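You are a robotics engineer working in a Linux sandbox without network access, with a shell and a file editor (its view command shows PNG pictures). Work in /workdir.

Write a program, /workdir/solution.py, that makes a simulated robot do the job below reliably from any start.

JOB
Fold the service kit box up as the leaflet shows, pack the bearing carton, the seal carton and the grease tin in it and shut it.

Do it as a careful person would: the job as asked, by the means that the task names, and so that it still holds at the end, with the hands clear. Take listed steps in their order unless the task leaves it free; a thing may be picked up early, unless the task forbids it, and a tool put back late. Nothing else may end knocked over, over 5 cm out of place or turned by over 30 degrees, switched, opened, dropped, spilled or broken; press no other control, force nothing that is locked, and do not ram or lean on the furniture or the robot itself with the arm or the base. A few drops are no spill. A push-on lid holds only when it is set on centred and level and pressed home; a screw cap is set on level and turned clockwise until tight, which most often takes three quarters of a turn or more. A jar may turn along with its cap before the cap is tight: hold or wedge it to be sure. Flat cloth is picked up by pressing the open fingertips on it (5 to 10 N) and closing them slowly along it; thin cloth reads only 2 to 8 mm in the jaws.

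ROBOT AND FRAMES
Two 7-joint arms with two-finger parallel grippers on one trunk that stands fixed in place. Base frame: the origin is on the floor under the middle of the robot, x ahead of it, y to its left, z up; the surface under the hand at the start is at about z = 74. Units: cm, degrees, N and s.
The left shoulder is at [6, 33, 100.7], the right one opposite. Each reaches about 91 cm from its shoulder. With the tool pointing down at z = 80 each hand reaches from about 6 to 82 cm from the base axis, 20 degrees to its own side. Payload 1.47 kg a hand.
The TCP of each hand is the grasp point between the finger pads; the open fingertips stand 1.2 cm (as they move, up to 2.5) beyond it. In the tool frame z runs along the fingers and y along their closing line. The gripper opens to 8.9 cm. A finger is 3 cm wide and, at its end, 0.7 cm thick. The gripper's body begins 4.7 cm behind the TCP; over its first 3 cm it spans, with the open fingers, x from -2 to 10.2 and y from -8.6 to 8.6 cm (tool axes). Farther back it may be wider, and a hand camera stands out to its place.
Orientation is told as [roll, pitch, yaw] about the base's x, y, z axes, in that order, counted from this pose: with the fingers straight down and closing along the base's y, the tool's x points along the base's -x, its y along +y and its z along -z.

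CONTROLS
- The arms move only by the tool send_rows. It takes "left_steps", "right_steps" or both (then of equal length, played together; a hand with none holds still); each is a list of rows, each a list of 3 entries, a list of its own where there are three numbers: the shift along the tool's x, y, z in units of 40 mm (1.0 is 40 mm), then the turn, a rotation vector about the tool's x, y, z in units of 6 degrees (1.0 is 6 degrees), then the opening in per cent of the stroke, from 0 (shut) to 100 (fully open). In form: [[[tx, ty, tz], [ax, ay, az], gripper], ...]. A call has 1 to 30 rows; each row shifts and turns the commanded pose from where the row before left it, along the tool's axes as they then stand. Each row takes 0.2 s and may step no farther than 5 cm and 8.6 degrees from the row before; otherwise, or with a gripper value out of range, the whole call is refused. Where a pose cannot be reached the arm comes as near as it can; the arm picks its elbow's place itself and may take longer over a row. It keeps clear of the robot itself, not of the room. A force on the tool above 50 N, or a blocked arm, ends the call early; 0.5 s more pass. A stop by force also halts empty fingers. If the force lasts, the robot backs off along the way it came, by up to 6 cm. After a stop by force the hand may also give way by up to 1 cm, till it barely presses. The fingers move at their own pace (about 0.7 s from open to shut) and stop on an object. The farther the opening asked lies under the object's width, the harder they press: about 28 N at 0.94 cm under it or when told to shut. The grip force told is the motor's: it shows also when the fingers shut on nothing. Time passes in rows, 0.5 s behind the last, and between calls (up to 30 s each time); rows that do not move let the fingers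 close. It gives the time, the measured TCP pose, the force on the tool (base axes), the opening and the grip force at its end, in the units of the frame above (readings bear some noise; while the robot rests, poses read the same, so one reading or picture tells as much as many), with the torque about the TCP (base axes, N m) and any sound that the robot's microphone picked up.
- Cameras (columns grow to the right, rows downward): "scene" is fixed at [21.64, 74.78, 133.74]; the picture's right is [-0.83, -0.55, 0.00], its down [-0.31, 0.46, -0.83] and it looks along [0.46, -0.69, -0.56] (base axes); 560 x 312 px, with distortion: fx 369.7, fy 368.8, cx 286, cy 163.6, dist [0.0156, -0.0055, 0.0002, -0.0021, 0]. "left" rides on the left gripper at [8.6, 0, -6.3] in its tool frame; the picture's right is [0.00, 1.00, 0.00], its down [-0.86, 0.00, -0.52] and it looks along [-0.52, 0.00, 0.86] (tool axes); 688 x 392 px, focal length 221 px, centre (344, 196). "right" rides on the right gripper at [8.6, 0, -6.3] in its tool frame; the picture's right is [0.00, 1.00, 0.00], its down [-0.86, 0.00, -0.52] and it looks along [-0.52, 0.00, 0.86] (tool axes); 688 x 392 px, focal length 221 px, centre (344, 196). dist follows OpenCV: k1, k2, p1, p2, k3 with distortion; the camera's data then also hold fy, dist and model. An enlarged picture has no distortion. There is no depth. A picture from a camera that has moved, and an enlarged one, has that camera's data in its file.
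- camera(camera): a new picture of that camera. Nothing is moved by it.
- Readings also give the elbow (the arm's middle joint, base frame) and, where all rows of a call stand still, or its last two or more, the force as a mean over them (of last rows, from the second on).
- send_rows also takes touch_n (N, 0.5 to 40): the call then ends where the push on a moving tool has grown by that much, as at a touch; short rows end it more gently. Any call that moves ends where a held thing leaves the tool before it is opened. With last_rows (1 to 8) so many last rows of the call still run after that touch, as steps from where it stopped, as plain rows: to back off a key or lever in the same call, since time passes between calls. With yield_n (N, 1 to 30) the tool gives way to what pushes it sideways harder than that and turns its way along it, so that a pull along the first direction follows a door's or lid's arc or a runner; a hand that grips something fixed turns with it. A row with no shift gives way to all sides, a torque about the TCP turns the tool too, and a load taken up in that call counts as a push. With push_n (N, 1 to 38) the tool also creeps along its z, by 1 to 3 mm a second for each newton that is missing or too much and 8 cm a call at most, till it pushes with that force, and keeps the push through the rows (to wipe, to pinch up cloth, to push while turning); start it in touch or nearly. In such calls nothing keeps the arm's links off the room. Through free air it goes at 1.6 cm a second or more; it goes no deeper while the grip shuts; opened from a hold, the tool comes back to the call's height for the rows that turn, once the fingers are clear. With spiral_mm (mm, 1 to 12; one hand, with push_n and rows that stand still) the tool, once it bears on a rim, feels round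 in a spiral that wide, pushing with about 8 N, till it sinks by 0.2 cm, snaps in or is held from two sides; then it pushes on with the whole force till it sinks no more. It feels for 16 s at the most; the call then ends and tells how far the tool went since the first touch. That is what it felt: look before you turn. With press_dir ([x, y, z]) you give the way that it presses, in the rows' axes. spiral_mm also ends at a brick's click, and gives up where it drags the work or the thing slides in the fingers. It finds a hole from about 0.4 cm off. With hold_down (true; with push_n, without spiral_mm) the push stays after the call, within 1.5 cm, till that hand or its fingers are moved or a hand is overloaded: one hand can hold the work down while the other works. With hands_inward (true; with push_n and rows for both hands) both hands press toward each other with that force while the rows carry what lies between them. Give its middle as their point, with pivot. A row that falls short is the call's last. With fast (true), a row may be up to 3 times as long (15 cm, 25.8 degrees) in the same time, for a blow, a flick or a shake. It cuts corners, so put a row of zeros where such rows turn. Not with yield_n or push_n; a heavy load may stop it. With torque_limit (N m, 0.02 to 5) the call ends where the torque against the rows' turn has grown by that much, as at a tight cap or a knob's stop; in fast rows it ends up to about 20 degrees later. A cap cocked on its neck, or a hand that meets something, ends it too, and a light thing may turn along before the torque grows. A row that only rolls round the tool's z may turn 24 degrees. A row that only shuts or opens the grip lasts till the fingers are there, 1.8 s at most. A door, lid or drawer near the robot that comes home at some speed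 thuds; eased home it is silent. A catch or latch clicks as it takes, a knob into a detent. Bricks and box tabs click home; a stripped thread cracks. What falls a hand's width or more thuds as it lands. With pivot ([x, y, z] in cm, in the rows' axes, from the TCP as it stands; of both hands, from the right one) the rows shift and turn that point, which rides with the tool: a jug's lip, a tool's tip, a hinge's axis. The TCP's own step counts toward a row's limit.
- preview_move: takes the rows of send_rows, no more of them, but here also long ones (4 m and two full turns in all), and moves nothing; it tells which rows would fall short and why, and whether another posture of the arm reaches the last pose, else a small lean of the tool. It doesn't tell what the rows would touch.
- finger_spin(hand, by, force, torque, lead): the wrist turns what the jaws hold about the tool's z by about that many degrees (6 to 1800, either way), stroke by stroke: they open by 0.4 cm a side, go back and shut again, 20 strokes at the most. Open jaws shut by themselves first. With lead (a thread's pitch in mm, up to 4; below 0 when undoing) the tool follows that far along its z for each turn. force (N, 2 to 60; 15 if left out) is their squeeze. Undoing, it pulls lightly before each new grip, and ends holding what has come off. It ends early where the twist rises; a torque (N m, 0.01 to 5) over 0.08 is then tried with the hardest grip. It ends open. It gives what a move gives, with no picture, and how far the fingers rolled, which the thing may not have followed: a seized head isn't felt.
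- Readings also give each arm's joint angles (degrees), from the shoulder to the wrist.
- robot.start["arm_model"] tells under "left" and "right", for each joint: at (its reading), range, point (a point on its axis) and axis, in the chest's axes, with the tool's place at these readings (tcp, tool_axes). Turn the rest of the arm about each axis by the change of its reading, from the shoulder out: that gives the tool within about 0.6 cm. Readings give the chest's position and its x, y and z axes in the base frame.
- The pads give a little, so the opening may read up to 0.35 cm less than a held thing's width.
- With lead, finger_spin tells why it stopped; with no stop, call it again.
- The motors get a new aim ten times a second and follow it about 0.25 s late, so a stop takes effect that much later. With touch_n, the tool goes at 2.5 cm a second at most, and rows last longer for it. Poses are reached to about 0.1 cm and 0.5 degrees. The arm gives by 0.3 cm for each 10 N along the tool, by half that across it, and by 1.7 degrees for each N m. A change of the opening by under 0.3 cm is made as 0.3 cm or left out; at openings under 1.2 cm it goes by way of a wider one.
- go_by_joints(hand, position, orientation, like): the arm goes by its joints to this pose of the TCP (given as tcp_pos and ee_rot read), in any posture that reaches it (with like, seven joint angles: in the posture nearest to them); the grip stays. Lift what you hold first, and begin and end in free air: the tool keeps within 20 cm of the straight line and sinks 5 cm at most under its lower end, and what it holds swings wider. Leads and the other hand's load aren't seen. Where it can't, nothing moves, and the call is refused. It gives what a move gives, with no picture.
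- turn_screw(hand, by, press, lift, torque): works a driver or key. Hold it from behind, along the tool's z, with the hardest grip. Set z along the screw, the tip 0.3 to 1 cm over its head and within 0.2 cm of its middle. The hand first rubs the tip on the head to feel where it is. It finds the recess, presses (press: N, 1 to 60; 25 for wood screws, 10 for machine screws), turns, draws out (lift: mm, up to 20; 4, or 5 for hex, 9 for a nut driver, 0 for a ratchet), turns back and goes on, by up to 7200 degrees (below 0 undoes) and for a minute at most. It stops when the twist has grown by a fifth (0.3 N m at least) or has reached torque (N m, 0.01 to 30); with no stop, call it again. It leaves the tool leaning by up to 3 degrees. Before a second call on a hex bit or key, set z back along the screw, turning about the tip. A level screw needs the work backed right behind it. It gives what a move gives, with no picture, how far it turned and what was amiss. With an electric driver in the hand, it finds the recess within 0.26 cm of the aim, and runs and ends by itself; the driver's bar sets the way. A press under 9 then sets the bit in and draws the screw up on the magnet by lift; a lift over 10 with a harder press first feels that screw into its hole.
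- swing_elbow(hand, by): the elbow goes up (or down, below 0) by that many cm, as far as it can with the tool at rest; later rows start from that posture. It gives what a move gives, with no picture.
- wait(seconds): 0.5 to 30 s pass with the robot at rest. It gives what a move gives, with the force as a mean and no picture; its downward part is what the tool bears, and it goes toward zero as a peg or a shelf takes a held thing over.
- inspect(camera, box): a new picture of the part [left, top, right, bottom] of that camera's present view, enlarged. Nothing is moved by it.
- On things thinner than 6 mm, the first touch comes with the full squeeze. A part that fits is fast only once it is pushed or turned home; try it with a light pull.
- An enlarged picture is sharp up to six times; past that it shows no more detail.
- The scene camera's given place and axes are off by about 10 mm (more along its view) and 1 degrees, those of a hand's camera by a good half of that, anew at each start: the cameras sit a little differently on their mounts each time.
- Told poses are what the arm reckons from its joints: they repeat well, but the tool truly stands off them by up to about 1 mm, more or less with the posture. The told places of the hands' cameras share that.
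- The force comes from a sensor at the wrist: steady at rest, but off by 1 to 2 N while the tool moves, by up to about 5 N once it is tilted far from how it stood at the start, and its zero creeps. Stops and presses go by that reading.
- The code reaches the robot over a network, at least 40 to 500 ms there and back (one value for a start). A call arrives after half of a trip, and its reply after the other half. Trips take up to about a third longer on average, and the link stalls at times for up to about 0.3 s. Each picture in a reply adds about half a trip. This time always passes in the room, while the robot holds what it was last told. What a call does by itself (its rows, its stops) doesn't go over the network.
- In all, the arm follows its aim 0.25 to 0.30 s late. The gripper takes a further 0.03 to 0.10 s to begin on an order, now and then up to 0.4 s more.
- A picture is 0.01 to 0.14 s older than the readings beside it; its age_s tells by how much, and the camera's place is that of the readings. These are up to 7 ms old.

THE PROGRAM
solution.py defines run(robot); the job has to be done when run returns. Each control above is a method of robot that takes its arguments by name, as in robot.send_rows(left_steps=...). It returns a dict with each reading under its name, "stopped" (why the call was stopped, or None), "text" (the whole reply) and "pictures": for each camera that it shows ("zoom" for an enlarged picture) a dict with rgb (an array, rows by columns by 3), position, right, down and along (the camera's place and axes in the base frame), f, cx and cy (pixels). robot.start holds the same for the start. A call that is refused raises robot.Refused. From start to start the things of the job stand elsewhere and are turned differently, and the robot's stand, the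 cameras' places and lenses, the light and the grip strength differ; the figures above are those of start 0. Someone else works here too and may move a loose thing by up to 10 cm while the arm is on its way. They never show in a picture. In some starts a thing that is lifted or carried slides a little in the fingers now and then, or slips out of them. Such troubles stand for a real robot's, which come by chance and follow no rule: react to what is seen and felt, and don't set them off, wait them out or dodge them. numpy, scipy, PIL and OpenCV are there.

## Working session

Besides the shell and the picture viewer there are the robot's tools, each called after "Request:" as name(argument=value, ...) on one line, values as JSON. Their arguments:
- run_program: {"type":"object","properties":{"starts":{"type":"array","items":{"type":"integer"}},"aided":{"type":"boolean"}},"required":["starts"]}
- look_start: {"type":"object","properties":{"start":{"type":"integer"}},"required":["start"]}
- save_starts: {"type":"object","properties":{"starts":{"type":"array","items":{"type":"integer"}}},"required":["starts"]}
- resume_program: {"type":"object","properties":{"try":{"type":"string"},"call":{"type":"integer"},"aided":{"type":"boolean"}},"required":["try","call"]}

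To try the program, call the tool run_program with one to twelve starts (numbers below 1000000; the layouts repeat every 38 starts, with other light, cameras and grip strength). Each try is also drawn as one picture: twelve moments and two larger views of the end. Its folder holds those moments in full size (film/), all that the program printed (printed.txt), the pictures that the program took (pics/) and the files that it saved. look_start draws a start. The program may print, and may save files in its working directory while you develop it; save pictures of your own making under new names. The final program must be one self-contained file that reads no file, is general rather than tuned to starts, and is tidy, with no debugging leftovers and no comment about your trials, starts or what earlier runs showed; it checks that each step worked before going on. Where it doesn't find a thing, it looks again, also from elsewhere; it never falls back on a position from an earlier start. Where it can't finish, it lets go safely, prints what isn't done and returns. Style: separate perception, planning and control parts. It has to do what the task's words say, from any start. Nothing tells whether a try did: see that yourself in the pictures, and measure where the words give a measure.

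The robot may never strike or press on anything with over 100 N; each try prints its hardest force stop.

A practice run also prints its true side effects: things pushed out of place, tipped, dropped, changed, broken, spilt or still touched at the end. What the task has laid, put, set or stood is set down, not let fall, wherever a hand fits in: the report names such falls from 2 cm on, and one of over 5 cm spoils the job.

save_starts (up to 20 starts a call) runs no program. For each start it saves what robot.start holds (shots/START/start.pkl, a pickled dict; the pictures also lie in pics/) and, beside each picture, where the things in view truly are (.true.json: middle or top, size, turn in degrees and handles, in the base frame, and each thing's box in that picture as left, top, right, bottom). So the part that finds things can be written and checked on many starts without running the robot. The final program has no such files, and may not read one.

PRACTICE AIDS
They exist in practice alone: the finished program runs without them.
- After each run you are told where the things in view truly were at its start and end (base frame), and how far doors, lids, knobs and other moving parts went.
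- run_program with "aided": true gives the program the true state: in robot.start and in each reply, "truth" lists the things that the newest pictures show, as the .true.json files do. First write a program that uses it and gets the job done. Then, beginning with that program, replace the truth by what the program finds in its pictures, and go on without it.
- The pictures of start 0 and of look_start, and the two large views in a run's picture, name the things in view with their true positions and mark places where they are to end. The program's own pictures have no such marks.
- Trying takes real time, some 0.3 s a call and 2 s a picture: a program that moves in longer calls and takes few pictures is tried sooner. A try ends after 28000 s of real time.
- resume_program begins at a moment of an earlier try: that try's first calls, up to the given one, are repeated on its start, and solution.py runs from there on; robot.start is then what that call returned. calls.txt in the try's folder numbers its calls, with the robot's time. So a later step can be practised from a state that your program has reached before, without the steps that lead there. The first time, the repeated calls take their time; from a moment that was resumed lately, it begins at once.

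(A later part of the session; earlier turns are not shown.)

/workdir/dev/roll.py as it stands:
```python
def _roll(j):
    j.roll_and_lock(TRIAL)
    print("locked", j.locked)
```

```bash
cd /workdir; ls runs/090_start127 runs/090_start127/film; ls runs/090_start127/pics | wc -l; cat runs/090_start127/printed.txt | tail -20; wc -l runs/090_start127/calls.txt; head -5 runs/090_start127/calls.txt; cat mk.sh; cat dev/hooks.py
```

```text
runs/090_start127:
calls.txt
film
film.png
pics
printed.txt
solution.py

runs/090_start127/film:
00_0s.png
01_37s.png
02_73s.png
03_110s.png
04_160s.png
05_238s.png
06_367s.png
07_511s.png
08_668s.png
09_784s.png
10_919s.png
11_1021s.png
242
locking the front wall: it is not locked yet
locking the front wall: it is not locked yet
locking the front wall: it is not locked yet
locking the front wall: it is not locked yet
locking the front wall: it is not locked yet
locking the front wall: it is not locked yet
locking the front wall: it is not locked yet
locking the front wall: it is not locked yet
Stopped: locking the front wall did not work. Not done: roll the front wall over and lock it; fold the wings and the flap; fold the back wall; pack the cartons and the tin; shut the lid.
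609 runs/090_start127/calls.txt
1 4.5 s go_by_joints
2 8.4 s go_by_joints
3 8.5 s camera
4 8.6 s camera
5 11.2 s go_by_joints
#!/bin/sh
# mk.sh final | mk.sh [python line appended after the dev hooks]
cd /workdir; S="src/a_geom.py src/c_box.py src/d_see.py src/e_plan.py src/b_arm.py src/f_skill.py src/g_job.py"
if [ "$1" = final ]; then cat $S > solution.py; else cat $S dev/model.py dev/hooks.py > solution.py; printf '%s\n' "$@" >> solution.py; fi
python3 -m py_compile solution.py


# ---------------------------------------------------------------- dev only
import time as _time, pickle as _pickle, copy as _copy, zlib as _zlib
_T = {}
_print = print; _out = open('dev.txt', 'w')
def print(*a):
    t = ' '.join(map(str, a)); _out.write(t + '\n'); _out.flush()
    if not re.match(r' *(look@\d+  |==|ear |!!@\d+ heard: click|STOP@.*left the tool|(drag|heave|tip_over|lift|overbend|fold_ear|hook_front|roll_front|seat_front|shut_lid|press_lid_home)@|transfer@|survey)', t): _print(t[:150])
_AB = {'far side':'fS','near side':'nS','far front ear':'fFE','near front ear':'nFE','far back ear':'fBE','near back ear':'nBE','front wall':'FW','wall top':'WT','inner wall':'IW','back wall':'BW','lid':'LID','far wing':'fW','near wing':'nW','flap':'FL'}
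_J = []
def _note(reply):
    for t in reply.get('truth') or []:
        _T[t['name'].replace('service kit box', '').strip()] = t
def _tname(n, ls):
    far, near = ('right', 'left') if ls > 0 else ('left', 'right')
    return n.replace('far', far).replace('near', near).replace('wing', 'lid wing').replace('flap', 'lid flap')
def _tplace(ls):
    if '' not in _T: return None
    A = [(0, 0)]; B = [_T['']['centre'][:2]]
    for n, p in {'back wall': (0, 8.15), 'front wall': (0, -8.15), 'left side': (-9.15, 0), 'right side': (9.15, 0)}.items():
        if n in _T and np.linalg.norm(np.array(_T[n]['pivot'][:2]) - B[0]) - np.hypot(*p) < 0.15: A.append(p); B.append(_T[n]['pivot'][:2])
    A = np.array(A, float); B = np.array(B, float); A0 = A - A.mean(0); B0 = B - B.mean(0)
    a = np.degrees(np.arctan2((A0[:, 0] * B0[:, 1] - A0[:, 1] * B0[:, 0]).sum(), (A0 * B0).sum())) if len(A) > 2 else _T['']['yaw']
    c = B.mean(0) - turn(UP, a)[:2, :2] @ A.mean(0)
    return vec(c[0], c[1], wrap(a, 180))
def _true(n):
    t = _T.get(_tname(n, _J[0].box.lid_side)); return t['now'] if t else float('nan')
def _state(names=None):
    return ' '.join(f"{_AB[n]}={_true(n):.0f}" for n in (names or _AB) if names or abs(_true(n)) > 2) if _T else ''
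class _Spy:
    def __init__(s, robot): s._r = robot; s.start = robot.start; s.Refused = robot.Refused; s.n = N0; s.m = 0; s.log = open('log.txt', 'w'); _note(robot.start)
    def __getattr__(s, c):
        def call(**k):
            try: r = getattr(s._r, c)(**k)
            except s._r.Refused as e:
                print('   REFUSED', c, k.get('hand'), str(e)[:150]); raise
            s.n += 1; _note(r); s.m += c == 'camera'
            if c != 'camera':
                hs = [h for h in HANDS if h + '_steps' in k or k.get('hand') == h]
                s.log.write(f"{s.n} t={r.get('t')} {c} {[(h, len(k.get(h + '_steps', ()))) for h in hs]} {[(a, b) for a, b in k.items() if a in ('touch_n', 'push_n', 'seconds')]} {(r.get('stopped') or '')[:70]}\n"
                            + ''.join(f"      {h[0]} p={r.get(h + '_tcp_pos')} r={r.get(h + '_ee_rot')} F={r.get(h + '_contact_force')} w={r.get(h + '_width')} j={np.round(r.get(h + '_joint angles', ())).astype(int).tolist()}\n" for h in HANDS)
                            + (f"      {_tplace(_J[0].box.lid_side).round(2)} {_state()}\n" if _T and _J and _J[0].box else '')); s.log.flush()
            if r.get('stopped') and 'touch_n' not in k: print(f'   STOP@{s.n}', r['stopped'][:110])
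            for l in r['text'].split('\n'):
                if re.search('short by|heard:', l): print(f'   !!@{s.n}', l[:130])
            return r
        return call
def _wrap(cls, name, after):
    plain = getattr(cls, name)
    def f(self, *a, **k):
        out = plain(self, *a, **k); after(self, out, *a, **k); return out
    setattr(cls, name, f)
def _dump():
    j = _J[0]; b = j.box
    return dict(place=b.place, ls=b.lid_side, angles=b.angles, mounts=j.eyes.mounts, things={n: (t.foot, t.yaw) for n, t in j.eyes.things.items()}, clear=_zlib.compress(np.packbits(j.eyes.clear).tobytes()), edge=j.eyes.edge, fixed=j.eyes.fixed,
                arms={a.hand: (a.aim, a.opening, a.way_out, a.duty) for a in j.arms}, job={k: v for k, v in vars(j).items() if isinstance(v, (int, float, bool, np.floating))})
def _looked(eyes, ok, scans=(), shapes=({},)):
    b = eyes.box; tp = _tplace(b.lid_side); big = []
    for n, ab in _AB.items():
        t = _true(n); e = b.angles[n]
        if n in [s[0] for s in scans] + list(shapes[0]) or (abs(e - t) > 4 and 'ear' not in n): big.append(f"{ab}={e:.0f}" + (f"/{t:.0f}" if _T else ''))
    err = b.place - tp if tp is not None else b.place
    if not ok or big or np.abs(err[:2]).max() > 0.15 and _T:
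        print(f"  look@{eyes.robot.n}", '' if ok else 'BAD', eyes.agreement, err.round(2), *big)
    _pickle.dump((b.place, b.lid_side, b.angles, eyes.mounts, {n: (t.foot, t.yaw) for n, t in eyes.things.items()}, tp, {n: _true(n) for n in _AB}, scans, len(eyes.pictures), eyes.robot.m, _dump()), open(f'look{eyes.robot.n:04d}.pkl', 'wb'))
_wrap(Eyes, 'follow_box', _looked)
_wrap(Eyes, 'measure_ear', lambda e, o, n: print(f"  ear {_AB[n]}={e.box.angles[n]:.0f}/{_true(n):.0f}"))
def _surveyed(j, o):
    tp = _tplace(j.box.lid_side)
    print('survey', j.box.place.round(1), j.box.lid_side, None if tp is None else (j.box.place - tp).round(2), 'edge', j.eyes.edge, 'goal', j.bench.work_place(j.box.lid_side), *[m.round(2) for m in j.eyes.mounts.values()],
          *[(n[0], (t.foot[:2] - (_T[n]['centre'][:2] if n in _T else 0)).round(1)) for n, t in j.eyes.things.items()])
    _pickle.dump((j.eyes.clear, j.eyes.edge), open('table.pkl', 'wb'))
_wrap(Hands, 'survey', _surveyed)
for _n in ('drag', 'heave', 'tip_over', 'lift', 'overbend', 'fold_ear', 'hook_front', 'spread', 'roll_front', 'seat_front', 'transfer', 'shut_lid', 'press_lid_home'):
    def _said(j, out, *a, _n=_n, **k):
        args = [(_AB.get(x, x) if isinstance(x, str) else x.name[0] if isinstance(x, Kind) else round(float(x))) for x in a if isinstance(x, (str, int, float, Kind))]
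        print(f"{_n}@{j.eyes.robot.n}", *args, '' if out is None else out if isinstance(out, (bool, np.bool_)) else round(out, 2), '|', _state([x for x in a if isinstance(x, str)]) if _n != 'transfer' else '', j.box.place.round(1) if _n == 'drag' else '')
    _wrap(Hands, _n, _said)
_run = run
def run(robot):
    _init = Job.__init__; _steps = Job.steps
    def init(j, r):
        _init(j, r); _J[:] = [j]
        if RESUME:
            d = _pickle.loads(bytes.fromhex(RESUME)); ls = d['ls']
            j.eyes.box = Box(d['place'], ls, d['angles'])
            for h in HANDS: j.eyes.mounts[h][:] = d['mounts'][h]
            j.eyes.things = {k.name: Thing(k, *d['things'][k.name]) for k in KINDS if k.name in d['things']}
            j.eyes.clear = np.unpackbits(np.frombuffer(_zlib.decompress(d['clear']), np.uint8)).reshape(Ground.SHAPE) > 0; j.eyes.edge = d['edge']; j.eyes.fixed = d.get('fixed', set())
            j.bench = Bench(j.eyes.clear, j.eyes.edge); j.back, j.front = j.arms[::ls]
            for a in j.arms: a.aim, a.opening, a.way_out, a.duty = d['arms'][a.hand]
            vars(j).update(d['job'])
            SETUP(j)
    def steps(j):
        def timed(name, f):
            def g():
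                print(f'== {name} @{j.eyes.robot.n} t={j.rig.reading.get("t")}'); f()
            return name, g
        return [timed(*s) for s in _steps(j)[FIRST:LAST]]
    Job.__init__ = init; Job.steps = steps
    if RESUME:
        robot.start.update({k: v for k, v in MODEL.items() if k not in robot.start})
        if not all(h in robot.start.get('pictures', {}) for h in HANDS):
            robot.start['pictures'] = {h: dict(position=(0, 0, 0), right=(1, 0, 0), down=(0, 1, 0), along=(0, 0, 1), f=221, cx=344, cy=196, rgb=np.zeros((392, 688, 3))) for h in HANDS}
    _run(_Spy(robot)); print('end', _state(), 'cpu', round(_time.process_time()))
RESUME = None; N0 = 0; FIRST = 0; LAST = 99; SETUP = lambda j: None
```

```bash
cd /workdir; cat tools/roll.py | head -40; cat tools/res.py; cat tools/lg.py; cat tools/dv.py; sed -n 1,609p runs/090_start127/calls.txt | awk '{printf "%s:%s:%s ", $1,$2,substr($4,1,4)} END {print ""}' | cut -c1-9000
```

```text
# roll.py RUN_startN [nth]: the calls of one roll in the crease's section
import sys,re,numpy as np
d='/workdir/runs/'+sys.argv[1]; nth=int(sys.argv[2]) if len(sys.argv)>2 else 0
ends=[int(x) for x in re.findall(r'^roll_front@(\d+)',open(d+'/dev.txt').read(),re.M)]
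a,b=ends[nth]-int(sys.argv[3] if len(sys.argv)>3 else 12),ends[nth]
for e in re.split(r'\n(?=\d)',open(d+'/log.txt').read()):
    L=e.split('\n'); n=int(L[0].split()[0])
    if a<=n<=b and 'send_rows' in L[0]:
        h='l' if "'left'" in L[0] else 'r'; l=L[1 if h=='l' else 2]
        g=lambda k:np.array(eval(re.search(k+r'=(\[.*?\])',l).group(1)))
        p,r,F=g('p'),g(' r'),g('F'); w=float(re.search(r'w=([\d.]+)',l).group(1))
        pl=[float(x) for x in re.search(r'\[(.*?)\]',L[3]).group(1).split()]; ls=1 if h=='r' else -1
        yaw=np.radians(pl[2]); v=np.array([-np.sin(yaw),np.cos(yaw)])*ls
        s=(p[:2]-pl[:2])@v+8.15; t=np.radians(abs(r[0])); tl=np.sqrt(5.5**2-(3.546-(8.88-w)/2)**2)-3.004
        c=np.array([s,p[2]-74])+tl*np.array([np.sin(t),-np.cos(t)]); k=w/2*np.array([np.cos(t),np.sin(t)])
        st=dict(re.findall(r'(\w+)=(-?\d+)',L[3]))
        print(n,'rows',re.search(r"', (\d+)",L[0]).group(1),'tilt %.0f w %.2f'%(abs(r[0]),w),'out',(c-k).round(2),'in',(c+k).round(2),'Fs %.1f Fz %.1f'%(F[:2]@v,F[2]),*[st.get(x,0) for x in('FW','WT','IW')])
# res.py run look FIRST LAST [more lines]: build solution.py to resume at that look
import sys,glob,pickle,subprocess
run,n=sys.argv[1],int(sys.argv[2])
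d=f'/workdir/runs/{run}' if '_' in run else glob.glob(f'/workdir/runs/{int(run):03d}_*')[0]
st=pickle.load(open(f'{d}/look{n:04d}.pkl','rb'))[10]
subprocess.run(['/workdir/mk.sh',f"RESUME='{pickle.dumps(st).hex()}'; N0={n}; FIRST={sys.argv[3]}; LAST={sys.argv[4]}",*sys.argv[5:]],check=True); print(d.split('/')[-1],n)
# lg.py run first last hand : compact call log
import sys,glob,re
run=sys.argv[1]; d=f'/workdir/runs/{run}' if '_' in run else glob.glob(f'/workdir/runs/{int(run):03d}_*')[0]
a,b=int(sys.argv[2]),int(sys.argv[3]); hs=sys.argv[4] if len(sys.argv)>4 else 'lr'
for e in re.split(r'\n(?=\d)',open(d+'/log.txt').read()):
    L=e.split('\n'); n=int(L[0].split()[0])
    if a<=n<=b:
        h=re.sub(r"[\[\]'(),]|send_rows|t=\S+|eft|ight",'',L[0])
        o=[re.sub(r'[\[\],]','',l.strip()) for l in L[1:3] if l.strip()[:1] in hs]
        print(' '.join(h.split()),'|',*o,*( [L[3].strip()] if len(L)>3 and 't' in hs else []))
# dv.py run [from to] : dev log without plain looks (add l for looks)
import sys,glob,re
run=sys.argv[1]; ds=[f'/workdir/runs/{run}'] if '_' in run else sorted(glob.glob(f'/workdir/runs/{int(run):03d}_*'))
a,b=(int(sys.argv[2]),int(sys.argv[3])) if len(sys.argv)>3 else (0,1e9); looks='l' in sys.argv[2:]
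for d in ds:
    print('#',d.split('/')[-1]); n=0; out=[]
    for l in open(d+'/dev.txt'):
        m=re.search(r'@(\d+)',l); n=int(m.group(1)) if m else n; l=' '.join(l.split())
        if not a<=n<=b: continue
        if not looks:
            if l.startswith('look') and 'BAD' not in l or l.startswith('ear') or 'left the tool' in l and 'row 2' in l: continue
            if l.startswith('=='): l='=='+l[l.index('t=')+2:]
            if l.startswith('fold_ear'): l=re.sub(r' -?1 -?1 ',' ',l); l=re.sub(r' 60 \|| [fn]S=\d+| \w+=-4\d','',l)
            if re.match('hook|roll|seat|shut',l): l=re.sub(r' [fn](S|BE)=\d+','',l)
            if l.startswith('survey'): l=l.split(' goal')[0]
        out.append(l.replace(' |','').replace('tip_over','tip').replace('overbend','ob').replace('fold_ear','fe'))
    print('; '.join(out))
1:4.5:go_b 2:8.4:go_b 3:8.5:came 4:8.6:came 5:11.2:go_b 6:13.8:go_b 7:13.9:came 8:14.0:came 9:16.1:send 10:18.1:go_b 11:19.5:send 12:21.7:go_b 13:21.8:came 14:21.9:came 15:25.7:go_b 16:28.0:go_b 17:29.6:send 18:30.8:go_b 19:32.4:send 20:34.0:go_b 21:34.1:came 22:34.2:came 23:35.7:send 24:37.2:send 25:38.6:send 26:40.1:send 27:45.2:send 28:47.0:send 29:48.8:send 30:48.9:came 31:49.0:came 32:50.7:send 33:52.8:go_b 34:54.4:send 35:55.7:go_b 36:57.3:send 37:58.4:go_b 38:60.8:send 39:62.1:go_b 40:62.1:came 41:62.3:came 42:63.8:send 43:65.3:send 44:66.7:send 45:68.2:send 46:73.2:send 47:75.0:send 48:76.9:send 49:77.0:came 50:77.1:came 51:78.8:send 52:80.2:go_b 53:82.0:send 54:84.0:go_b 55:86.5:send 56:88.4:go_b 57:90.0:send 58:91.4:go_b 59:91.5:came 60:91.7:came 61:93.2:send 62:94.6:send 63:96.8:send 64:98.3:send 65:103.5:send 66:105.3:send 67:107.0:send 68:107.1:came 69:107.2:came 70:108.9:send 71:110.3:go_b 72:112.2:go_b 73:112.3:came 74:112.4:came 75:114.1:send 76:115.8:send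 77:117.3:send 78:118.3:send 79:118.4:came 80:119.9:send 81:122.4:go_b 82:123.8:send 83:125.2:send 84:126.3:send 85:127.3:send 86:128.3:send 87:129.3:send 88:130.7:send 89:132.1:send 90:133.9:send 91:135.7:send 92:137.5:send 93:139.3:send 94:141.1:send 95:142.9:send 96:144.7:send 97:146.5:send 98:148.3:send 99:150.1:send 100:151.9:send 101:153.7:send 102:160.1:send 103:162.3:send 104:165.0:send 105:166.0:send 106:168.4:send 107:169.4:go_b 108:171.2:send 109:173.7:go_b 110:173.8:came 111:173.9:came 112:176.5:send 113:178.6:go_b 114:178.7:came 115:178.8:came 116:180.5:send 117:182.1:send 118:183.5:send 119:184.5:send 120:184.6:came 121:186.0:send 122:188.1:go_b 123:193.9:send 124:195.1:send 125:197.7:send 126:197.7:came 127:199.9:go_b 128:204.5:send 129:205.9:send 130:207.3:send 131:208.7:send 132:210.0:send 133:222.6:wait 134:227.6:send 135:230.3:send 136:230.5:came 137:233.0:send 138:234.2:go_b 139:237.6:send 140:238.7:go_b 141:238.8:came 142:238.9:came 143:240.8:send 144:242.3:send 145:243.7:send 146:244.7:send 147:244.8:came 148:246.2:send 149:247.6:go_b 150:249.6:send 151:251.8:send 152:255.8:send 153:258.4:send 154:262.4:send 155:265.4:send 156:266.6:send 157:267.5:send 158:268.9:send 159:270.2:go_b 160:271.8:send 161:273.9:go_b 162:274.0:came 163:274.1:came 164:276.7:send 165:278.0:go_b 166:278.1:came 167:278.3:came 168:280.0:send 169:281.5:send 170:282.9:send 171:283.9:send 172:284.0:came 173:285.2:send 174:287.1:go_b 175:293.5:send 176:294.7:send 177:296.5:send 178:296.6:came 179:298.5:go_b 180:302.9:send 181:304.4:send 182:305.8:send 183:307.2:send 184:308.6:send 185:310.0:send 186:311.4:send 187:324.0:wait 188:329.4:send 189:331.4:send 190:331.4:came 191:334.2:send 192:335.3:send 193:336.9:send 194:338.2:go_b 195:339.8:send 196:341.1:go_b 197:341.1:came 198:341.3:came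 199:342.8:send 200:344.6:go_b 201:344.7:came 202:344.8:came 203:346.9:send 204:349.1:send 205:350.7:send 206:352.2:go_b 207:354.4:send 208:361.3:send 209:364.9:send 210:366.9:send 211:370.0:send 212:372.2:send 213:372.2:came 214:372.4:came 215:374.0:send 216:375.6:go_b 217:375.7:came 218:375.8:came 219:378.1:send 220:380.3:send 221:381.4:send 222:383.5:go_b 223:385.5:send 224:391.9:send 225:395.5:send 226:397.4:send 227:400.6:send 228:402.6:send 229:402.7:came 230:402.8:came 231:404.5:send 232:406.1:go_b 233:406.2:came 234:406.3:came 235:408.4:send 236:410.6:send 237:411.8:send 238:413.6:go_b 239:415.6:send 240:422.5:send 241:426.1:send 242:428.6:send 243:431.9:send 244:433.9:send 245:433.9:came 246:434.1:came 247:435.7:send 248:438.1:go_b 249:438.2:came 250:438.3:came 251:440.4:send 252:442.6:send 253:443.8:send 254:445.5:go_b 255:447.5:send 256:453.9:send 257:457.5:send 258:459.2:send 259:462.4:send 260:464.4:send 261:464.5:came 262:464.6:came 263:465.9:send 264:466.9:send 265:468.4:send 266:469.8:go_b 267:471.6:send 268:473.8:go_b 269:473.9:came 270:474.0:came 271:475.8:send 272:477.3:go_b 273:477.4:came 274:477.5:came 275:479.2:send 276:480.8:send 277:482.2:send 278:483.1:send 279:483.2:came 280:485.5:send 281:487.2:go_b 282:489.2:send 283:491.4:send 284:496.4:send 285:499.0:send 286:504.2:send 287:507.4:send 288:508.5:send 289:509.5:send 290:511.3:send 291:512.8:go_b 292:514.2:send 293:515.9:go_b 294:516.0:came 295:516.1:came 296:517.9:send 297:520.0:go_b 298:520.1:came 299:520.2:came 300:522.7:send 301:524.2:send 302:525.6:send 303:526.6:send 304:526.7:came 305:528.0:send 306:530.7:go_b 307:536.7:send 308:537.9:send 309:539.6:send 310:539.6:came 311:541.0:go_b 312:543.8:send 313:547.1:send 314:548.5:send 315:548.6:came 316:550.4:send 317:552.7:go_b 318:555.3:send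 319:556.3:go_b 320:556.4:came 321:556.5:came 322:558.2:send 323:559.7:send 324:561.1:send 325:562.1:send 326:562.2:came 327:565.9:go_b 328:570.3:send 329:574.3:send 330:580.0:send 331:581.2:send 332:582.4:send 333:584.1:send 334:585.3:send 335:586.5:send 336:587.7:send 337:588.9:send 338:590.1:send 339:591.3:send 340:593.1:send 341:594.1:send 342:595.5:send 343:595.5:came 344:598.3:send 345:599.3:send 346:600.9:send 347:603.2:go_b 348:604.8:send 349:606.2:go_b 350:606.3:came 351:606.4:came 352:608.5:send 353:610.8:go_b 354:610.9:came 355:611.0:came 356:613.5:send 357:615.0:send 358:616.4:send 359:617.4:send 360:617.4:came 361:621.1:go_b 362:625.5:send 363:628.9:send 364:633.3:send 365:634.1:send 366:635.3:send 367:636.5:send 368:637.7:send 369:638.9:send 370:640.1:send 371:641.3:send 372:642.5:send 373:643.6:send 374:644.8:send 375:646.8:send 376:647.8:send 377:649.9:send 378:650.0:came 379:652.8:send 380:653.8:send 381:655.5:send 382:657.9:go_b 383:659.5:send 384:661.0:go_b 385:661.0:came 386:661.2:came 387:663.2:send 388:664.7:go_b 389:664.8:came 390:664.9:came 391:666.6:send 392:668.1:send 393:669.5:send 394:670.5:send 395:670.6:came 396:672.2:send 397:674.6:go_b 398:680.2:send 399:683.2:send 400:684.4:send 401:684.5:came 402:686.3:send 403:688.6:go_b 404:693.0:send 405:696.4:send 406:700.7:send 407:701.9:send 408:703.5:send 409:704.9:send 410:706.1:send 411:707.3:send 412:708.5:send 413:710.2:send 414:711.4:send 415:712.6:send 416:713.8:send 417:715.6:send 418:716.7:send 419:718.1:send 420:718.2:came 421:721.0:send 422:722.0:send 423:723.5:send 424:726.1:go_b 425:727.7:send 426:729.0:go_b 427:729.1:came 428:729.2:came 429:731.5:send 430:733.0:go_b 431:733.1:came 432:733.2:came 433:734.9:send 434:736.4:send 435:737.8:send 436:738.8:send 437:738.9:came 438:742.6:go_b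 439:747.0:send 440:750.4:send 441:753.8:send 442:755.0:send 443:756.2:send 444:757.9:send 445:759.1:send 446:760.5:send 447:761.7:send 448:762.9:send 449:764.0:send 450:765.2:send 451:767.0:send 452:768.2:send 453:769.6:send 454:769.6:came 455:772.4:send 456:773.4:send 457:775.0:send 458:777.3:go_b 459:779.1:send 460:781.2:go_b 461:781.5:came 462:781.5:came 463:784.4:send 464:785.8:go_b 465:785.9:came 466:786.0:came 467:787.7:send 468:789.2:send 469:790.6:send 470:791.7:send 471:791.8:came 472:795.5:go_b 473:799.9:send 474:803.3:send 475:806.5:send 476:807.7:send 477:808.9:send 478:810.6:send 479:811.8:send 480:813.0:send 481:814.9:send 482:816.1:send 483:817.3:send 484:818.7:send 485:820.5:send 486:822.2:send 487:823.6:send 488:823.7:came 489:826.5:send 490:827.4:send 491:829.2:send 492:831.7:go_b 493:833.3:send 494:835.4:go_b 495:835.5:came 496:835.6:came 497:838.5:send 498:840.2:go_b 499:840.2:came 500:840.4:came 501:842.1:send 502:843.6:send 503:845.0:send 504:846.0:send 505:846.0:came 506:847.7:send 507:850.1:go_b 508:856.0:send 509:859.4:send 510:860.6:send 511:860.7:came 512:862.4:send 513:864.6:go_b 514:869.0:send 515:872.4:send 516:877.5:send 517:878.8:send 518:880.0:send 519:881.8:send 520:882.5:send 521:883.9:send 522:885.1:send 523:886.3:send 524:887.5:send 525:888.7:send 526:890.4:send 527:892.2:send 528:893.2:send 529:894.6:send 530:894.7:came 531:897.4:send 532:898.4:send 533:900.8:send 534:903.1:go_b 535:904.7:send 536:906.8:go_b 537:906.9:came 538:907.0:came 539:910.1:send 540:912.4:go_b 541:912.4:came 542:912.5:came 543:915.0:send 544:916.5:send 545:918.0:send 546:919.0:send 547:919.1:came 548:922.8:go_b 549:927.2:send 550:930.6:send 551:933.8:send 552:935.4:send 553:936.2:send 554:937.9:send 555:939.1:send 556:940.3:send 557:941.5:send 558:942.7:send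 559:943.9:send 560:945.1:send 561:946.2:send 562:948.0:send 563:949.2:send 564:950.7:send 565:950.8:came 566:953.5:send 567:954.5:send 568:956.1:send 569:958.6:go_b 570:960.1:send 571:962.3:go_b 572:962.4:came 573:962.5:came 574:965.4:send 575:967.5:go_b 576:967.6:came 577:967.7:came 578:970.2:send 579:971.7:send 580:973.1:send 581:974.1:send 582:974.2:came 583:977.9:go_b 584:982.3:send 585:985.8:send 586:990.4:send 587:991.4:send 588:992.2:send 589:993.4:send 590:994.6:send 591:995.7:send 592:997.0:send 593:998.4:send 594:999.8:send 595:1001.0:send 596:1002.2:send 597:1003.4:send 598:1005.2:send 599:1006.9:send 600:1008.3:send 601:1008.4:came 602:1011.1:send 603:1012.9:send 604:1015.3:send 605:1017.6:go_b 606:1019.1:send 607:1021.2:go_b 608:1021.3:came 609:1021.4:came 
```

View /workdir/runs/090_start127/film.png

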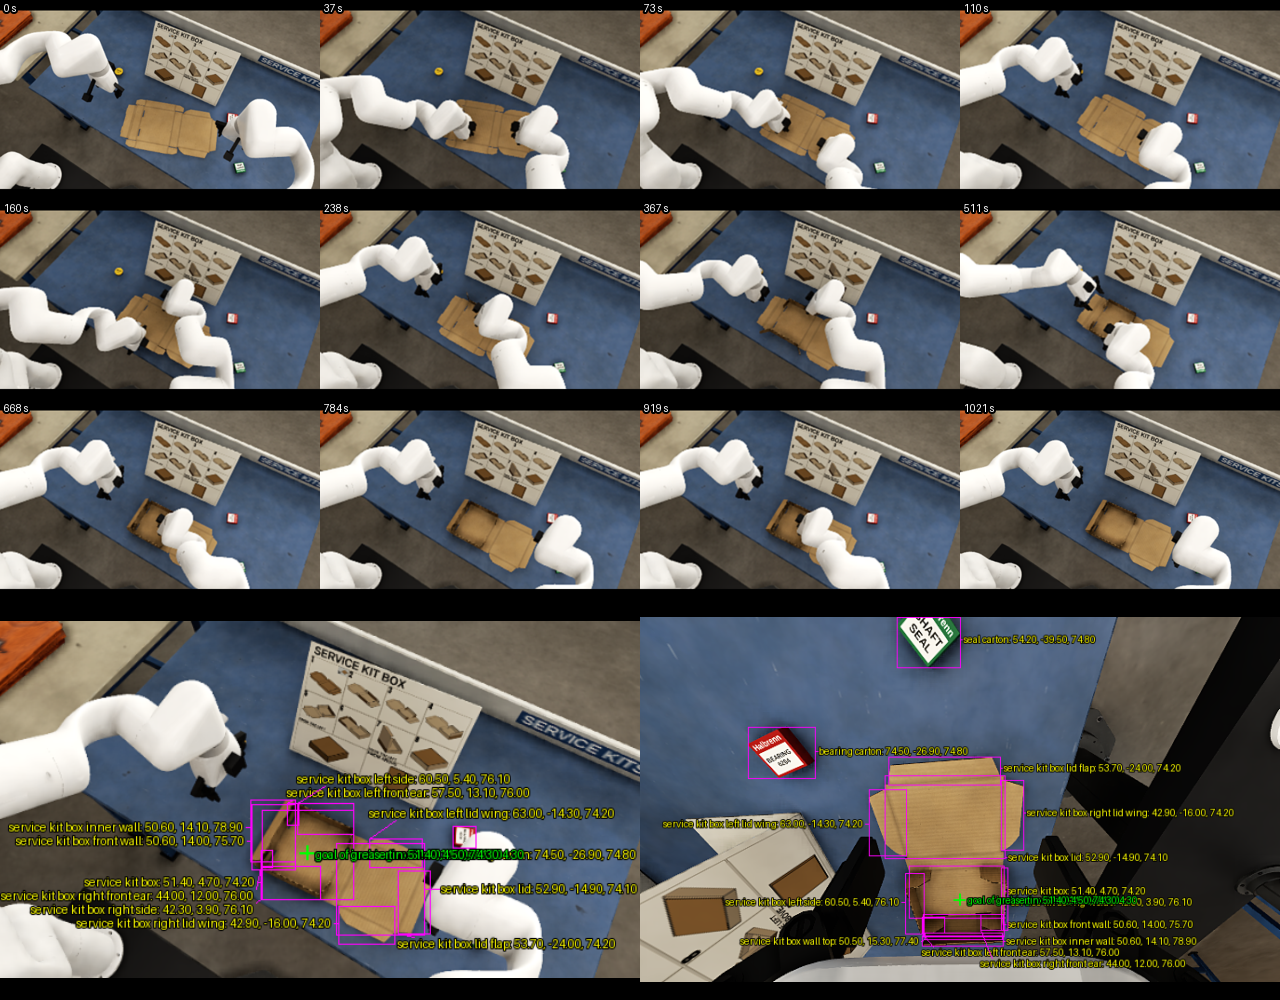

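```bash
cd /workdir; ./mk.sh "LAST=4"; cat src/e_plan.py | sed -n 1,150p
```

```text
# ======================================================================
# Planning: tool poses at the box
# ======================================================================

class Crease:
    """A cross-section through a level crease: s runs inward from it and z up from the table."""

    def __init__(self, origin, inward, camera, length):
        self.origin, self.inward, self.camera, self.length = origin, inward, camera, length

    def direction(self, q):
        return self.inward * q[0] + UP * q[1]

    def point(self, q):
        return self.origin + self.direction(q)

    def section(self, point):
        return vec((point - self.origin) @ self.inward, point[2] - self.origin[2])

    @staticmethod
    def on(angle, radius, out=CARD / 2):
        """A point on the outer face of the panel when it is folded by this angle."""
        return vec(-radius * cos(angle) - out * sin(angle), CARD / 2 + radius * sin(angle) - out * cos(angle))

    def grip(self, q, tilt=0.0, opening=0.0, offset=0.0):
        """The pose with the point that lies offset cm inward along the line of the fingertips at q."""
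        axes = tool_axes(-self.inward * sin(tilt) - UP * cos(tilt), self.camera)
        return tips_at(self.point(np.array(q) - offset * vec(cos(tilt), -sin(tilt))), axes, opening)

    def prod(self, q):
        """The pose with the inner corner of the shut fingertips at q."""
        return self.grip(q, offset=TIP_THICKNESS)

    def span(self, outer, inner):
        """The pose with one fingertip at each of two points."""
        gap = np.array(inner) - outer
        return self.grip(outer, -np.degrees(np.arctan2(gap[1], gap[0])), np.linalg.norm(gap), -np.linalg.norm(gap) / 2)


def crease_of(box, name):
    """The cross-section in which a panel is raised, with the camera on the working hand's side."""
    panel = PANELS[name]
    along, camera, length = {"side": ((0, -3), (0, -1), WALL), "wing": ((0, 22), (0, 1), WING_DEPTH),
                             "wall": ((0, 0), (1, 0), 8.15), "flap": ((0, 0), (1, 0), FLAP_DEPTH)}[name.split()[-1]]
    return Crease(box.point(*(panel.hinge[:2] + along)), -box.direction(*panel.outward), box.direction(*camera), length)


def leaning(box, lean, camera):
    """Tool axes with the wrist leaning by (u, v) for each cm of height and the camera toward (u, v)."""
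    return tool_axes(-UP - box.direction(*lean), box.direction(*camera))


def pressing(box, spot, lean, camera):
    """The pose in which the lowest corner of the shut fingertips stands on a spot.

    Close to the robot the hand leans outward, since a straight wrist cannot press evenly."""
    axes = leaning(box, (max(lean[0], np.interp(box.point(*spot)[0], (39, 48), (0.13, -0.12))), lean[1]), camera)
    return tips_at(box.point(*spot), axes, 0.0, -TIP_HALF_WIDTH * np.sign(axes[2, 0]) * (abs(axes[2, 0]) > 0.02))


def astride_side(box, k, v, lean, opening, outward=0.0):
    """The pose for pinching a side, leaning by degrees toward +v; outward tilts it with the side."""
    axes = leaning(box, (0, np.tan(np.radians(lean))), (0, np.sign(lean)))
    pose = tips_at(box.point(k * SIDE_U, v, 1.5 + TIP_HALF_WIDTH * abs(sin(lean))), axes, opening)
    return tilted_with_side(box, k, pose, outward)


def tilted_with_side(box, k, pose, degrees):
    return swung(pose, box.point(k * SIDE_U, 0, CARD / 2), np.cross(UP, box.direction(k, 0)), degrees)


def astride_front(box, k, opening):
    """The pose for pinching the front wall at one end, leaning toward that end."""
    return tips_at(box.point(6 * k, -EAR_V, 2.1), leaning(box, (0.36 * k, 0), (1, 0)), opening)


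def behind_ear(box, k, e, angle, gap=0.0):
    """The pose with one finger's back on an ear at this angle; past 90 the other finger backs the side."""
    hinge, axes = vec(k * SIDE_U, e * EAR_V), leaning(box, (0, 0), (0, e))
    along, outer = vec(-k * sin(angle), e * cos(angle)), vec(k * cos(angle), e * sin(angle))
    finger = hinge + 2.7 * along + outer * (CARD / 2 + gap + np.abs(outer) @ (TIP_THICKNESS / 2, TIP_HALF_WIDTH))
    face = finger[0] + k * TIP_THICKNESS / 2
    if angle > 90:
        opening = max(k * (hinge[0] - face) + CARD / 2 + np.interp(angle, (95, 125), (1.5, 0.05)) + gap, 0.3)
    else:
        opening = np.interp(angle, (0, 50), (1.5, 4.05 + gap))
    middle = box.point(face + k * opening / 2, finger[1], 2.3)
    return tips_at(tilted_with_side(box, k, (middle, axes), EAR_LEAN)[0],
                   tilted_with_side(box, k, (middle, axes), np.interp(angle, (60, 120), (0, EAR_LEAN)))[1], opening)


def behind_lid(box, wall, lid, radius, lean, gap=0.0):
    """The pose with the shut fingertips on the outside of the lid, radius cm from its crease."""
    along, outer = vec(0, cos(wall + lid), sin(wall + lid)), vec(0, sin(wall + lid), -cos(wall + lid))
    crease = vec(0, FRONT_V + WALL * cos(wall), CARD / 2 + WALL * sin(wall))
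    axes = leaning(box, (0, np.tan(np.radians(lean))), (0, -1))
    stand_off = CARD / 2 + gap + TIP_HALF_WIDTH * abs(axes[:, 0] @ box.direction(*outer))
    return tips_at(box.point(*(crease + radius * along + stand_off * outer)), axes)


# ======================================================================
# Planning: the work place, and ways for the blank and the things
# ======================================================================

EAR_LEAN = 7.0
SLOTS = {"bearing carton": (-3.3, -2.1), "seal carton": (3.6, -2.1), "grease tin": (0.0, 4.3)}
BLANK = (-13.0, -16.6), (13.0, 30.3)
WORK_ZONE = (-19.0, -28.0), (19.0, 39.0)
LID_ZONE = (-14.5, 5.0), (14.5, 36.0)
LOW_CARRY, WALL_CARRY, CARRY_HOVER = 2.6, 4.75, 12.0


class Bench:
    """The free room on the table, and the plans that depend on it."""

    def __init__(self, clear, edge):
        self.edge = edge
        self.room = cv2.distanceTransform(np.uint8(clear), cv2.DIST_L2, 5) * Ground.CELL
        cells = Ground.CORNER + Ground.CELL * np.argwhere(cv2.dilate(np.uint8(clear), np.ones((3, 3))) > clear)
        self.fence = cells[(cells[:, 0] > edge + 25) & (np.abs(cells[:, 1]) < 52)]

    def room_at(self, points):
        return self.room[tuple(Ground.cells(points).T)]

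    def work_place(self, lid_side):
        """Where the blank is folded: square to the robot, between both arms and clear of the leaflet."""
        ahead = self.fence[np.abs(self.fence[:, 1] - 2 * lid_side) < 24, 0]
        return vec(max(min(52.5, ahead.min(initial=99) - 21), self.edge + 14.8), -5.5 * lid_side, 0)

    def slide(self, box, goal):
        """Places on the way to the goal that keep the blank off the leaflet and on the table."""
        def way(pull, share):
            middle = box.place + (goal - box.place) * share + vec(pull, 0, 0)
            return [*np.linspace(box.place, middle, 9)[1:], *np.linspace(middle, goal, 13)[1:]]

        def cost(places):
            boxes = [box.at(place) for place in places]
            gap = min(outside(b.local(np.c_[self.fence, self.fence[:, :1]]), BLANK).min(initial=9) for b in boxes)
            nearest = min(b.point(u, v)[0] for b in boxes for u, v in ((-5, -3), (-5, 20)))
            return -10 * min(gap, 3) + 10 * max(self.edge + 2 - nearest, 0) + np.abs(np.diff(places, axis=0)[:, 0]).sum() / 10

        return min((way(pull, share) for pull in (0, -3, -6)
                    for share in ((0.4, 0.4, 0.4), (0.8, 0, 0), (0, 0, 0.8), (0.8, 0, 0.8))), key=cost)

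    def in_the_way(self, points, boxes):
        """Which points lie in the work zone of the last box or in the sweep of the others."""
        return np.any([outside(boxes[-1].local(points), WORK_ZONE) < 0]
                      + [outside(box.local(points), BLANK) < 4.5 for box in boxes], axis=0)
```

Request:
run_program(starts=[127], aided=true)

```text
start 127: the program ran to its end; ended at 590 s after 337 calls; force stops 0; side effects: kit box is still touched; picture: runs/091_start127/film.png
truly, at the start (base frame, cm): service kit box middle [52.0, 4.1, 74.1], turned -160.0 degrees; bearing carton middle [74.5, -26.9, 74.8], turned -159.0 degrees; service kit box inside top [52.1, 3.9, 74.3], turned -160.0 degrees; seal carton middle [54.2, -39.5, 74.8], turned 130.0 degrees; grease tin middle [67.9, 38.0, 74.9], turned -82.0 degrees; service kit box lid flap middle [62.1, -22.9, 74.1], turned to 0.0 degrees (shut 90.0, open 0.0); service kit box right lid wing middle [49.5, -18.1, 74.1], turned to 0.0 degrees (shut 90.0, open 0.0); service kit box inner wall middle [47.0, 17.7, 74.1], turned to 0.0 degrees (shut 90.0, open 0.0); service kit box wall top middle [47.7, 15.6, 74.1], turned to 0.0 degrees (shut 90.0, open 0.0); service kit box lid middle [58.9, -14.3, 74.1], turned to 0.0 degrees (shut 90.0, open 0.0); service kit box front wall middle [48.5, 13.5, 74.1], turned to -0.0 degrees (shut 90.0, open 0.0); service kit box left front ear middle [58.8, 17.4, 74.1], turned to 0.0 degrees (shut 90.0, open 0.0); service kit box right front ear middle [38.1, 9.7, 74.1], turned to 0.0 degrees (shut 90.0, open 0.0); service kit box left lid wing middle [68.5, -11.1, 74.1], turned to 0.0 degrees (shut 90.0, open 0.0); service kit box right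 back ear middle [45.2, -9.2, 74.1], turned to 0.0 degrees (shut 90.0, open 0.0); service kit box back wall middle [55.5, -5.4, 74.1], turned to -0.0 degrees (shut 90.0, open 0.0)
truly, at the end (base frame, cm): service kit box middle [52.3, 5.8, 74.1], turned -177.0 degrees; bearing carton middle [74.5, -26.9, 74.8], turned -159.0 degrees; service kit box inside top [52.3, 5.6, 74.3], turned -177.0 degrees; seal carton middle [54.2, -39.5, 74.8], turned 130.0 degrees; grease tin middle [67.9, 38.0, 74.9], turned -82.0 degrees; service kit box back wall middle [52.8, -4.3, 74.1], turned to 0.0 degrees (shut 90.0, open 0.0); service kit box left back ear middle [59.7, -1.9, 76.0], turned to 84.0 degrees (shut 90.0, open 0.0); service kit box right back ear middle [45.7, -2.7, 76.0], turned to 80.5 degrees (shut 90.0, open 0.0); service kit box right side middle [43.1, 5.3, 76.1], turned to 90.1 degrees (shut 90.0, open 0.0); service kit box left side middle [61.4, 6.3, 76.1], turned to 90.1 degrees (shut 90.0, open 0.0); service kit box inner wall middle [51.9, 13.3, 76.0], turned to 85.4 degrees (shut 90.0, open 0.0); service kit box wall top middle [51.8, 13.6, 77.9], turned to 93.5 degrees (shut 90.0, open 0.0); service kit box front wall middle [51.8, 14.0, 76.1], turned to 89.2 degrees (shut 90.0, open 0.0); service kit box right front ear middle [45.1, 13.3, 76.0], turned to 89.5 degrees (shut 90.0, open 0.0); service kit box left front ear middle [58.6, 14.0, 76.0], turned to 89.5 degrees (shut 90.0, open 0.0); service kit box lid middle [53.3, -13.8, 74.1], turned to -0.0 degrees (shut 90.0, open 0.0)
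truly, parts that move: service kit box lid flap turns from 90 (shut) to 0 (open) degrees: 0 at the start, 0 to 0 on the way, 0 at the end; service kit box right lid wing turns from 90 (shut) to 0 (open) degrees: 0 at the start, 0 to 3 on the way, 1.4 at the end; service kit box inner wall turns from 90 (shut) to 0 (open) degrees: 0 at the start, -1.5 to 103.8 on the way, 85.4 at the end; service kit box wall top turns from 90 (shut) to 0 (open) degrees: 0 at the start, 0 to 98.3 on the way, 93.5 at the end; service kit box lid turns from 90 (shut) to 0 (open) degrees: 0 at the start, -0.1 to 1 on the way, -0 at the end; service kit box front wall turns from 90 (shut) to 0 (open) degrees: -0 at the start, -0 to 90.7 on the way, 89.2 at the end; service kit box left front ear turns from 90 (shut) to 0 (open) degrees: 0 at the start, -78.9 to 157.8 on the way, 89.5 at the end; service kit box right front ear turns from 90 (shut) to 0 (open) degrees: 0 at the start, -78.4 to 159.8 on the way, 89.5 at the end
  look@107 BAD (88, 40) [-0.08 -0.27 -0.07] fS=23/42
  look@297 BAD (100, 40) [-0.12 -0.3  -0.06] FW=21/42
The box is folded, packed and shut.
end fS=90 nS=90 fFE=90 nFE=90 fBE=84 nBE=80 FW=89 WT=94 IW=85 cpu 11
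```

```bash
cd /workdir; python tools/dv.py 91 0 400 l; ls runs/090_start127/pics | tr '\n' ' ' | cut -c1-2600; cat tools/mont.py; sed -n 1,400p src/d_see.py | grep -n "def \|^class"
```

```text
# 091_start127
== find the blank @0 t=0.0; survey [51.9 3.9 20.6] -1 [-0.09 -0.14 0.32] edge 35.5 goal [52.5 5.5 0. ] [-0.2 0.42 -0.84 0.5 0.49 0.14] [-0.03 0.32 -0.85 -0.57 0.41 0.02] ('b', array([-0. , 0.2])) ('s', array([0.1, 0. ])) ('g', array([-0.1, -0.2])); == fold the sides up @14 t=21.9; look@22 (220, 47) [ 0.02 -0.21 0.42]; look@31 (247, 29) [ 0.06 -0.16 -0.11]; drag@31 [52.4 5.7 6. ]; look@41 (221, 49) [ 0.01 -0.16 0.16]; look@50 (256, 21) [ 0.01 -0.18 -0.03]; drag@50 [52.4 5.6 3. ]; look@55 (300, 25) [ 0.05 -0.21 -0.06]; look@60 (166, 6) [-0.03 -0.2 0.43]; heave@83 fS=8 fW=2; look@92 (394, 21) [-0.08 -0.16 0.07] fS=16/14; look@96 (266, 41) [-0.05 -0.27 -0.04] fS=24/14; look@101 (148, 18) [-0.12 -0.27 0.1 ] fS=23/14; lift@105 fS 5 fS=42; look@107 BAD (88, 40) [-0.08 -0.27 -0.07] fS=23/42; look@110 (167, 5) [-0.08 -0.28 0.08] fS=35/42; ob@119 fS 150 28 12 fS=96; look@121 (132, 12) [-0.13 -0.16 0.17] fS=95/96 fFE=-50/-45 fBE=-44/-45; look@127 (246, 64) [-0.04 -0.19 0.32]; look@132 (164, 7) [-0.08 -0.22 -0.12]; tip@140 nS 36 nS=15; look@148 (381, 22) [-0.08 -0.16 -0.09] nS=12/15; look@152 (246, 53) [ 0.04 -0.26 0.03]; look@157 (151, 12) [-0.06 -0.27 0.15]; lift@161 nS 5 nS=43; look@163 (126, 18) [-0.29 -0.16 0.33] nS=40/42; ob@175 nS 150 28 12 nS=96; look@177 (154, 10) [-0.12 -0.16 0.21] nS=95/96 nFE=-49/-45 nBE=-42/-45; == fold the ears in @177 t=310.5; look@189 (290, 40) [-0.02 -0.16 0.33]; fe@196 1 -1 158 fS=83 nS=96 fFE=81 nFE=-45 fBE=-45 nBE=-45; look@201 (223, 45) [-0.02 -0.26 0.23] fS=90/91; ear fFE=80/81; fe@212 1 1 158 fS=83 nS=96 fFE=81 nFE=-45 fBE=84 nBE=-45;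 look@217 (243, 56) [-0.14 -0.31 0.24] fS=89/90; ear fBE=88/84; look@221 (241, 66) [-0.01 -0.34 0.45]; fe@228 -1 -1 158 fS=90 nS=83 fFE=81 nFE=82 fBE=84 nBE=-45; look@233 (225, 29) [-0.1 -0.25 -0.07] nS=91/91; ear nFE=80/82; fe@244 -1 1 158 fS=90 nS=83 fFE=81 nFE=82 fBE=84 nBE=80; look@249 (261, 38) [-0.06 -0.3 0.38] nS=90/91; ear nBE=88/80; == roll the front wall over and lock it @249 t=449.0; tip@274 FW 48 FW=21; look@282 (415, 8) [-0.12 -0.09 -0.03] FW=23/21; look@291 (151, 7) [-0.1 -0.3 -0.07]; lift@295 FW 3 FW=42; look@297 BAD (100, 40) [-0.12 -0.3 -0.06] FW=21/42; look@300 (129, 7) [-0.23 -0.31 0.16] FW=42/42; hook_front@304 105 fS=89 nS=89 fFE=84 nFE=84 fBE=84 nBE=80 FW=38 WT=37; look@306 (99, 15) [-0.24 0.07 -0.29] FW=44/38 WT=25/37; roll_front@322 fS=90 nS=90 fFE=90 nFE=90 fBE=84 nBE=80 FW=89 WT=79 IW=100; look@324 (102, 18) [-0.37 0.07 0.03] FW=90/89; !!@327 heard: click, click; seat_front@335 4.03 fS=90 nS=90 fFE=90 nFE=90 fBE=84 nBE=80 FW=89 WT=94 IW=85; look@337 (105, 23) [-0.35 0.08 0.03] FW=90/89; The box is folded, packed and shut.; end fS=90 nS=90 fFE=90 nFE=90 fBE=84 nBE=80 FW=89 WT=94 IW=85 cpu 11
000_left.json 000_left.png 000_right.json 000_right.png 000_scene.json 000_scene.png 004_left.json 004_left.png 005_right.json 005_right.png 009_left.json 009_left.png 010_right.json 010_right.png 016_left.json 016_left.png 017_right.json 017_right.png 026_left.json 026_left.png 027_right.json 027_right.png 037_left.json 037_left.png 038_right.json 038_right.png 050_left.json 050_left.png 051_right.json 051_right.png 061_left.json 061_left.png 062_right.json 062_right.png 074_left.json 074_left.png 075_right.json 075_right.png 085_left.json 085_left.png 086_right.json 086_right.png 091_left.json 091_left.png 092_right.json 092_right.png 098_left.json 098_left.png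 135_left.json 135_left.png 136_right.json 136_right.png 140_left.json 140_left.png 141_right.json 141_right.png 146_left.json 146_left.png 153_left.json 153_left.png 165_left.json 165_left.png 171_left.json 171_left.png 172_right.json 172_right.png 177_left.json 177_left.png 194_left.json 194_left.png 195_right.json 195_right.png 198_left.json 198_left.png 199_right.json 199_right.png 205_left.json 205_left.png 212_left.json 212_left.png 226_left.json 226_left.png 233_left.json 233_left.png 234_right.json 234_right.png 237_left.json 237_left.png 238_right.json 238_right.png 251_left.json 251_left.png 252_right.json 252_right.png 255_left.json 255_left.png 256_right.json 256_right.png 268_left.json 268_left.png 269_right.json 269_right.png 272_left.json 272_left.png 273_right.json 273_right.png 285_left.json 285_left.png 286_right.json 286_right.png 290_left.json 290_left.png 291_right.json 291_right.png 303_left.json 303_left.png 304_right.json 304_right.png 311_left.json 311_left.png 312_right.json 312_right.png 315_left.json 315_left.png 316_right.json 316_right.png 321_right.json 321_right.png 338_left.json 338_left.png 339_right.json 339_right.png 342_left.json 342_left.png 343_right.json 343_right.png 348_left.json 348_left.png 355_left.json 355_left.png 360_left.json 360_left.png 365_left.json 365_left.png 366_right.json 366_right.png 371_left.json 371_left.png 389_left.json 389_left.png 397_left.json 397_left.png 398_right.json 398_right.png 401_left.json 401_left.png 402_right.json 402_right.png 407_left.json 407_left.png 426_left.json 426_left.png 433_left.json 433_left.png 434_right.json 434_right.png 437_left.json 437_left.png 438_right.json 438_right.png 444_left.json 444_left.png 450_left.json 450_left.png 470_left.json 470_left.png 477_left.json 477_left.png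 478_right.json 478_right.png 481_left.json 481_left.png 482_right.json 482_right.png 487_left.json 487_left.png 505_left.json
import sys,cv2,numpy as np
# usage: mont.py out cols [rot] [s=scale] files...
a=sys.argv[1:]; out=a[0]; cols=int(a[1]); fs=a[2:]; rot=False; sc=1
if fs[0]=='rot': rot=True; fs=fs[1:]
if fs[0].startswith('s='): sc=float(fs[0][2:]); fs=fs[1:]
ims=[]
for f in fs:
    i=cv2.imread(f)
    if rot: i=i[::-1,::-1].copy()
    i=cv2.resize(i,None,fx=sc,fy=sc,interpolation=cv2.INTER_AREA if sc<1 else cv2.INTER_CUBIC)
    cv2.putText(i,f.split('/')[-1][:-4],(3,14),0,0.5,(0,255,255),1)
    ims.append(i)
H=max(i.shape[0] for i in ims);W=max(i.shape[1] for i in ims)
rows=(len(ims)+cols-1)//cols
m=np.zeros((H*rows,W*cols,3),np.uint8)
for k,i in enumerate(ims): m[k//cols*H:k//cols*H+i.shape[0],k%cols*W:k%cols*W+i.shape[1]]=i
cv2.imwrite(out,m)
7:def sample(image, pixels):
14:def balanced(rgb, table=(73, 96, 130)):
22:class Picture:
25:    def __init__(self, data, mount):
35:    def camera(self):
39:    def project(self, points):
44:    def on_plane(self, pixels, z):
49:    def ignore_floor(self, edge):
53:    def blobs(self, kind):
67:    def draw(self, solids):
76:class Outline:
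79:    def __init__(self, box, picture, reach):
99:    def expected(self, box):
123:    def misses(self, frames):
132:def fit_box(box, pictures, doubts, mounts=(), reaches=(12, 8, 5, 3, 2)):
141:    def apply(values):
146:    def misses(values):
164:class Ground:
171:    def __init__(self, pictures):
182:    def places(self, box, yaws):
196:    def clear(self, box, things):
206:    def cells(cls, points):
218:class Thing:
221:    def __init__(self, kind, foot, yaw, on_edge=False):
224:    def corners(self, top_only=False):
231:def find_thing(kind, pictures):
244:            def misses(values, top_only):
257:def find_on_edge(kind, picture, box, near):
259:    def from_walls(point):
275:def scan_crease(box, name, pictures, low, high):
279:    def score(angle):
286:def scan_ear(box, name, pictures):
308:class Eyes:
311:    def __init__(self, robot):
319:    def take(self, hands=HANDS):
325:    def find_blank(self, pictures):
343:    def map_table(self, pictures):
348:    def find_things(self, pictures):
354:    def follow_box(self, scans=(), shapes=({},)):
362:        def fitted(box):
378:    def expect(self, angles, fixed=False):
383:    def measure_ear(self, name):
```

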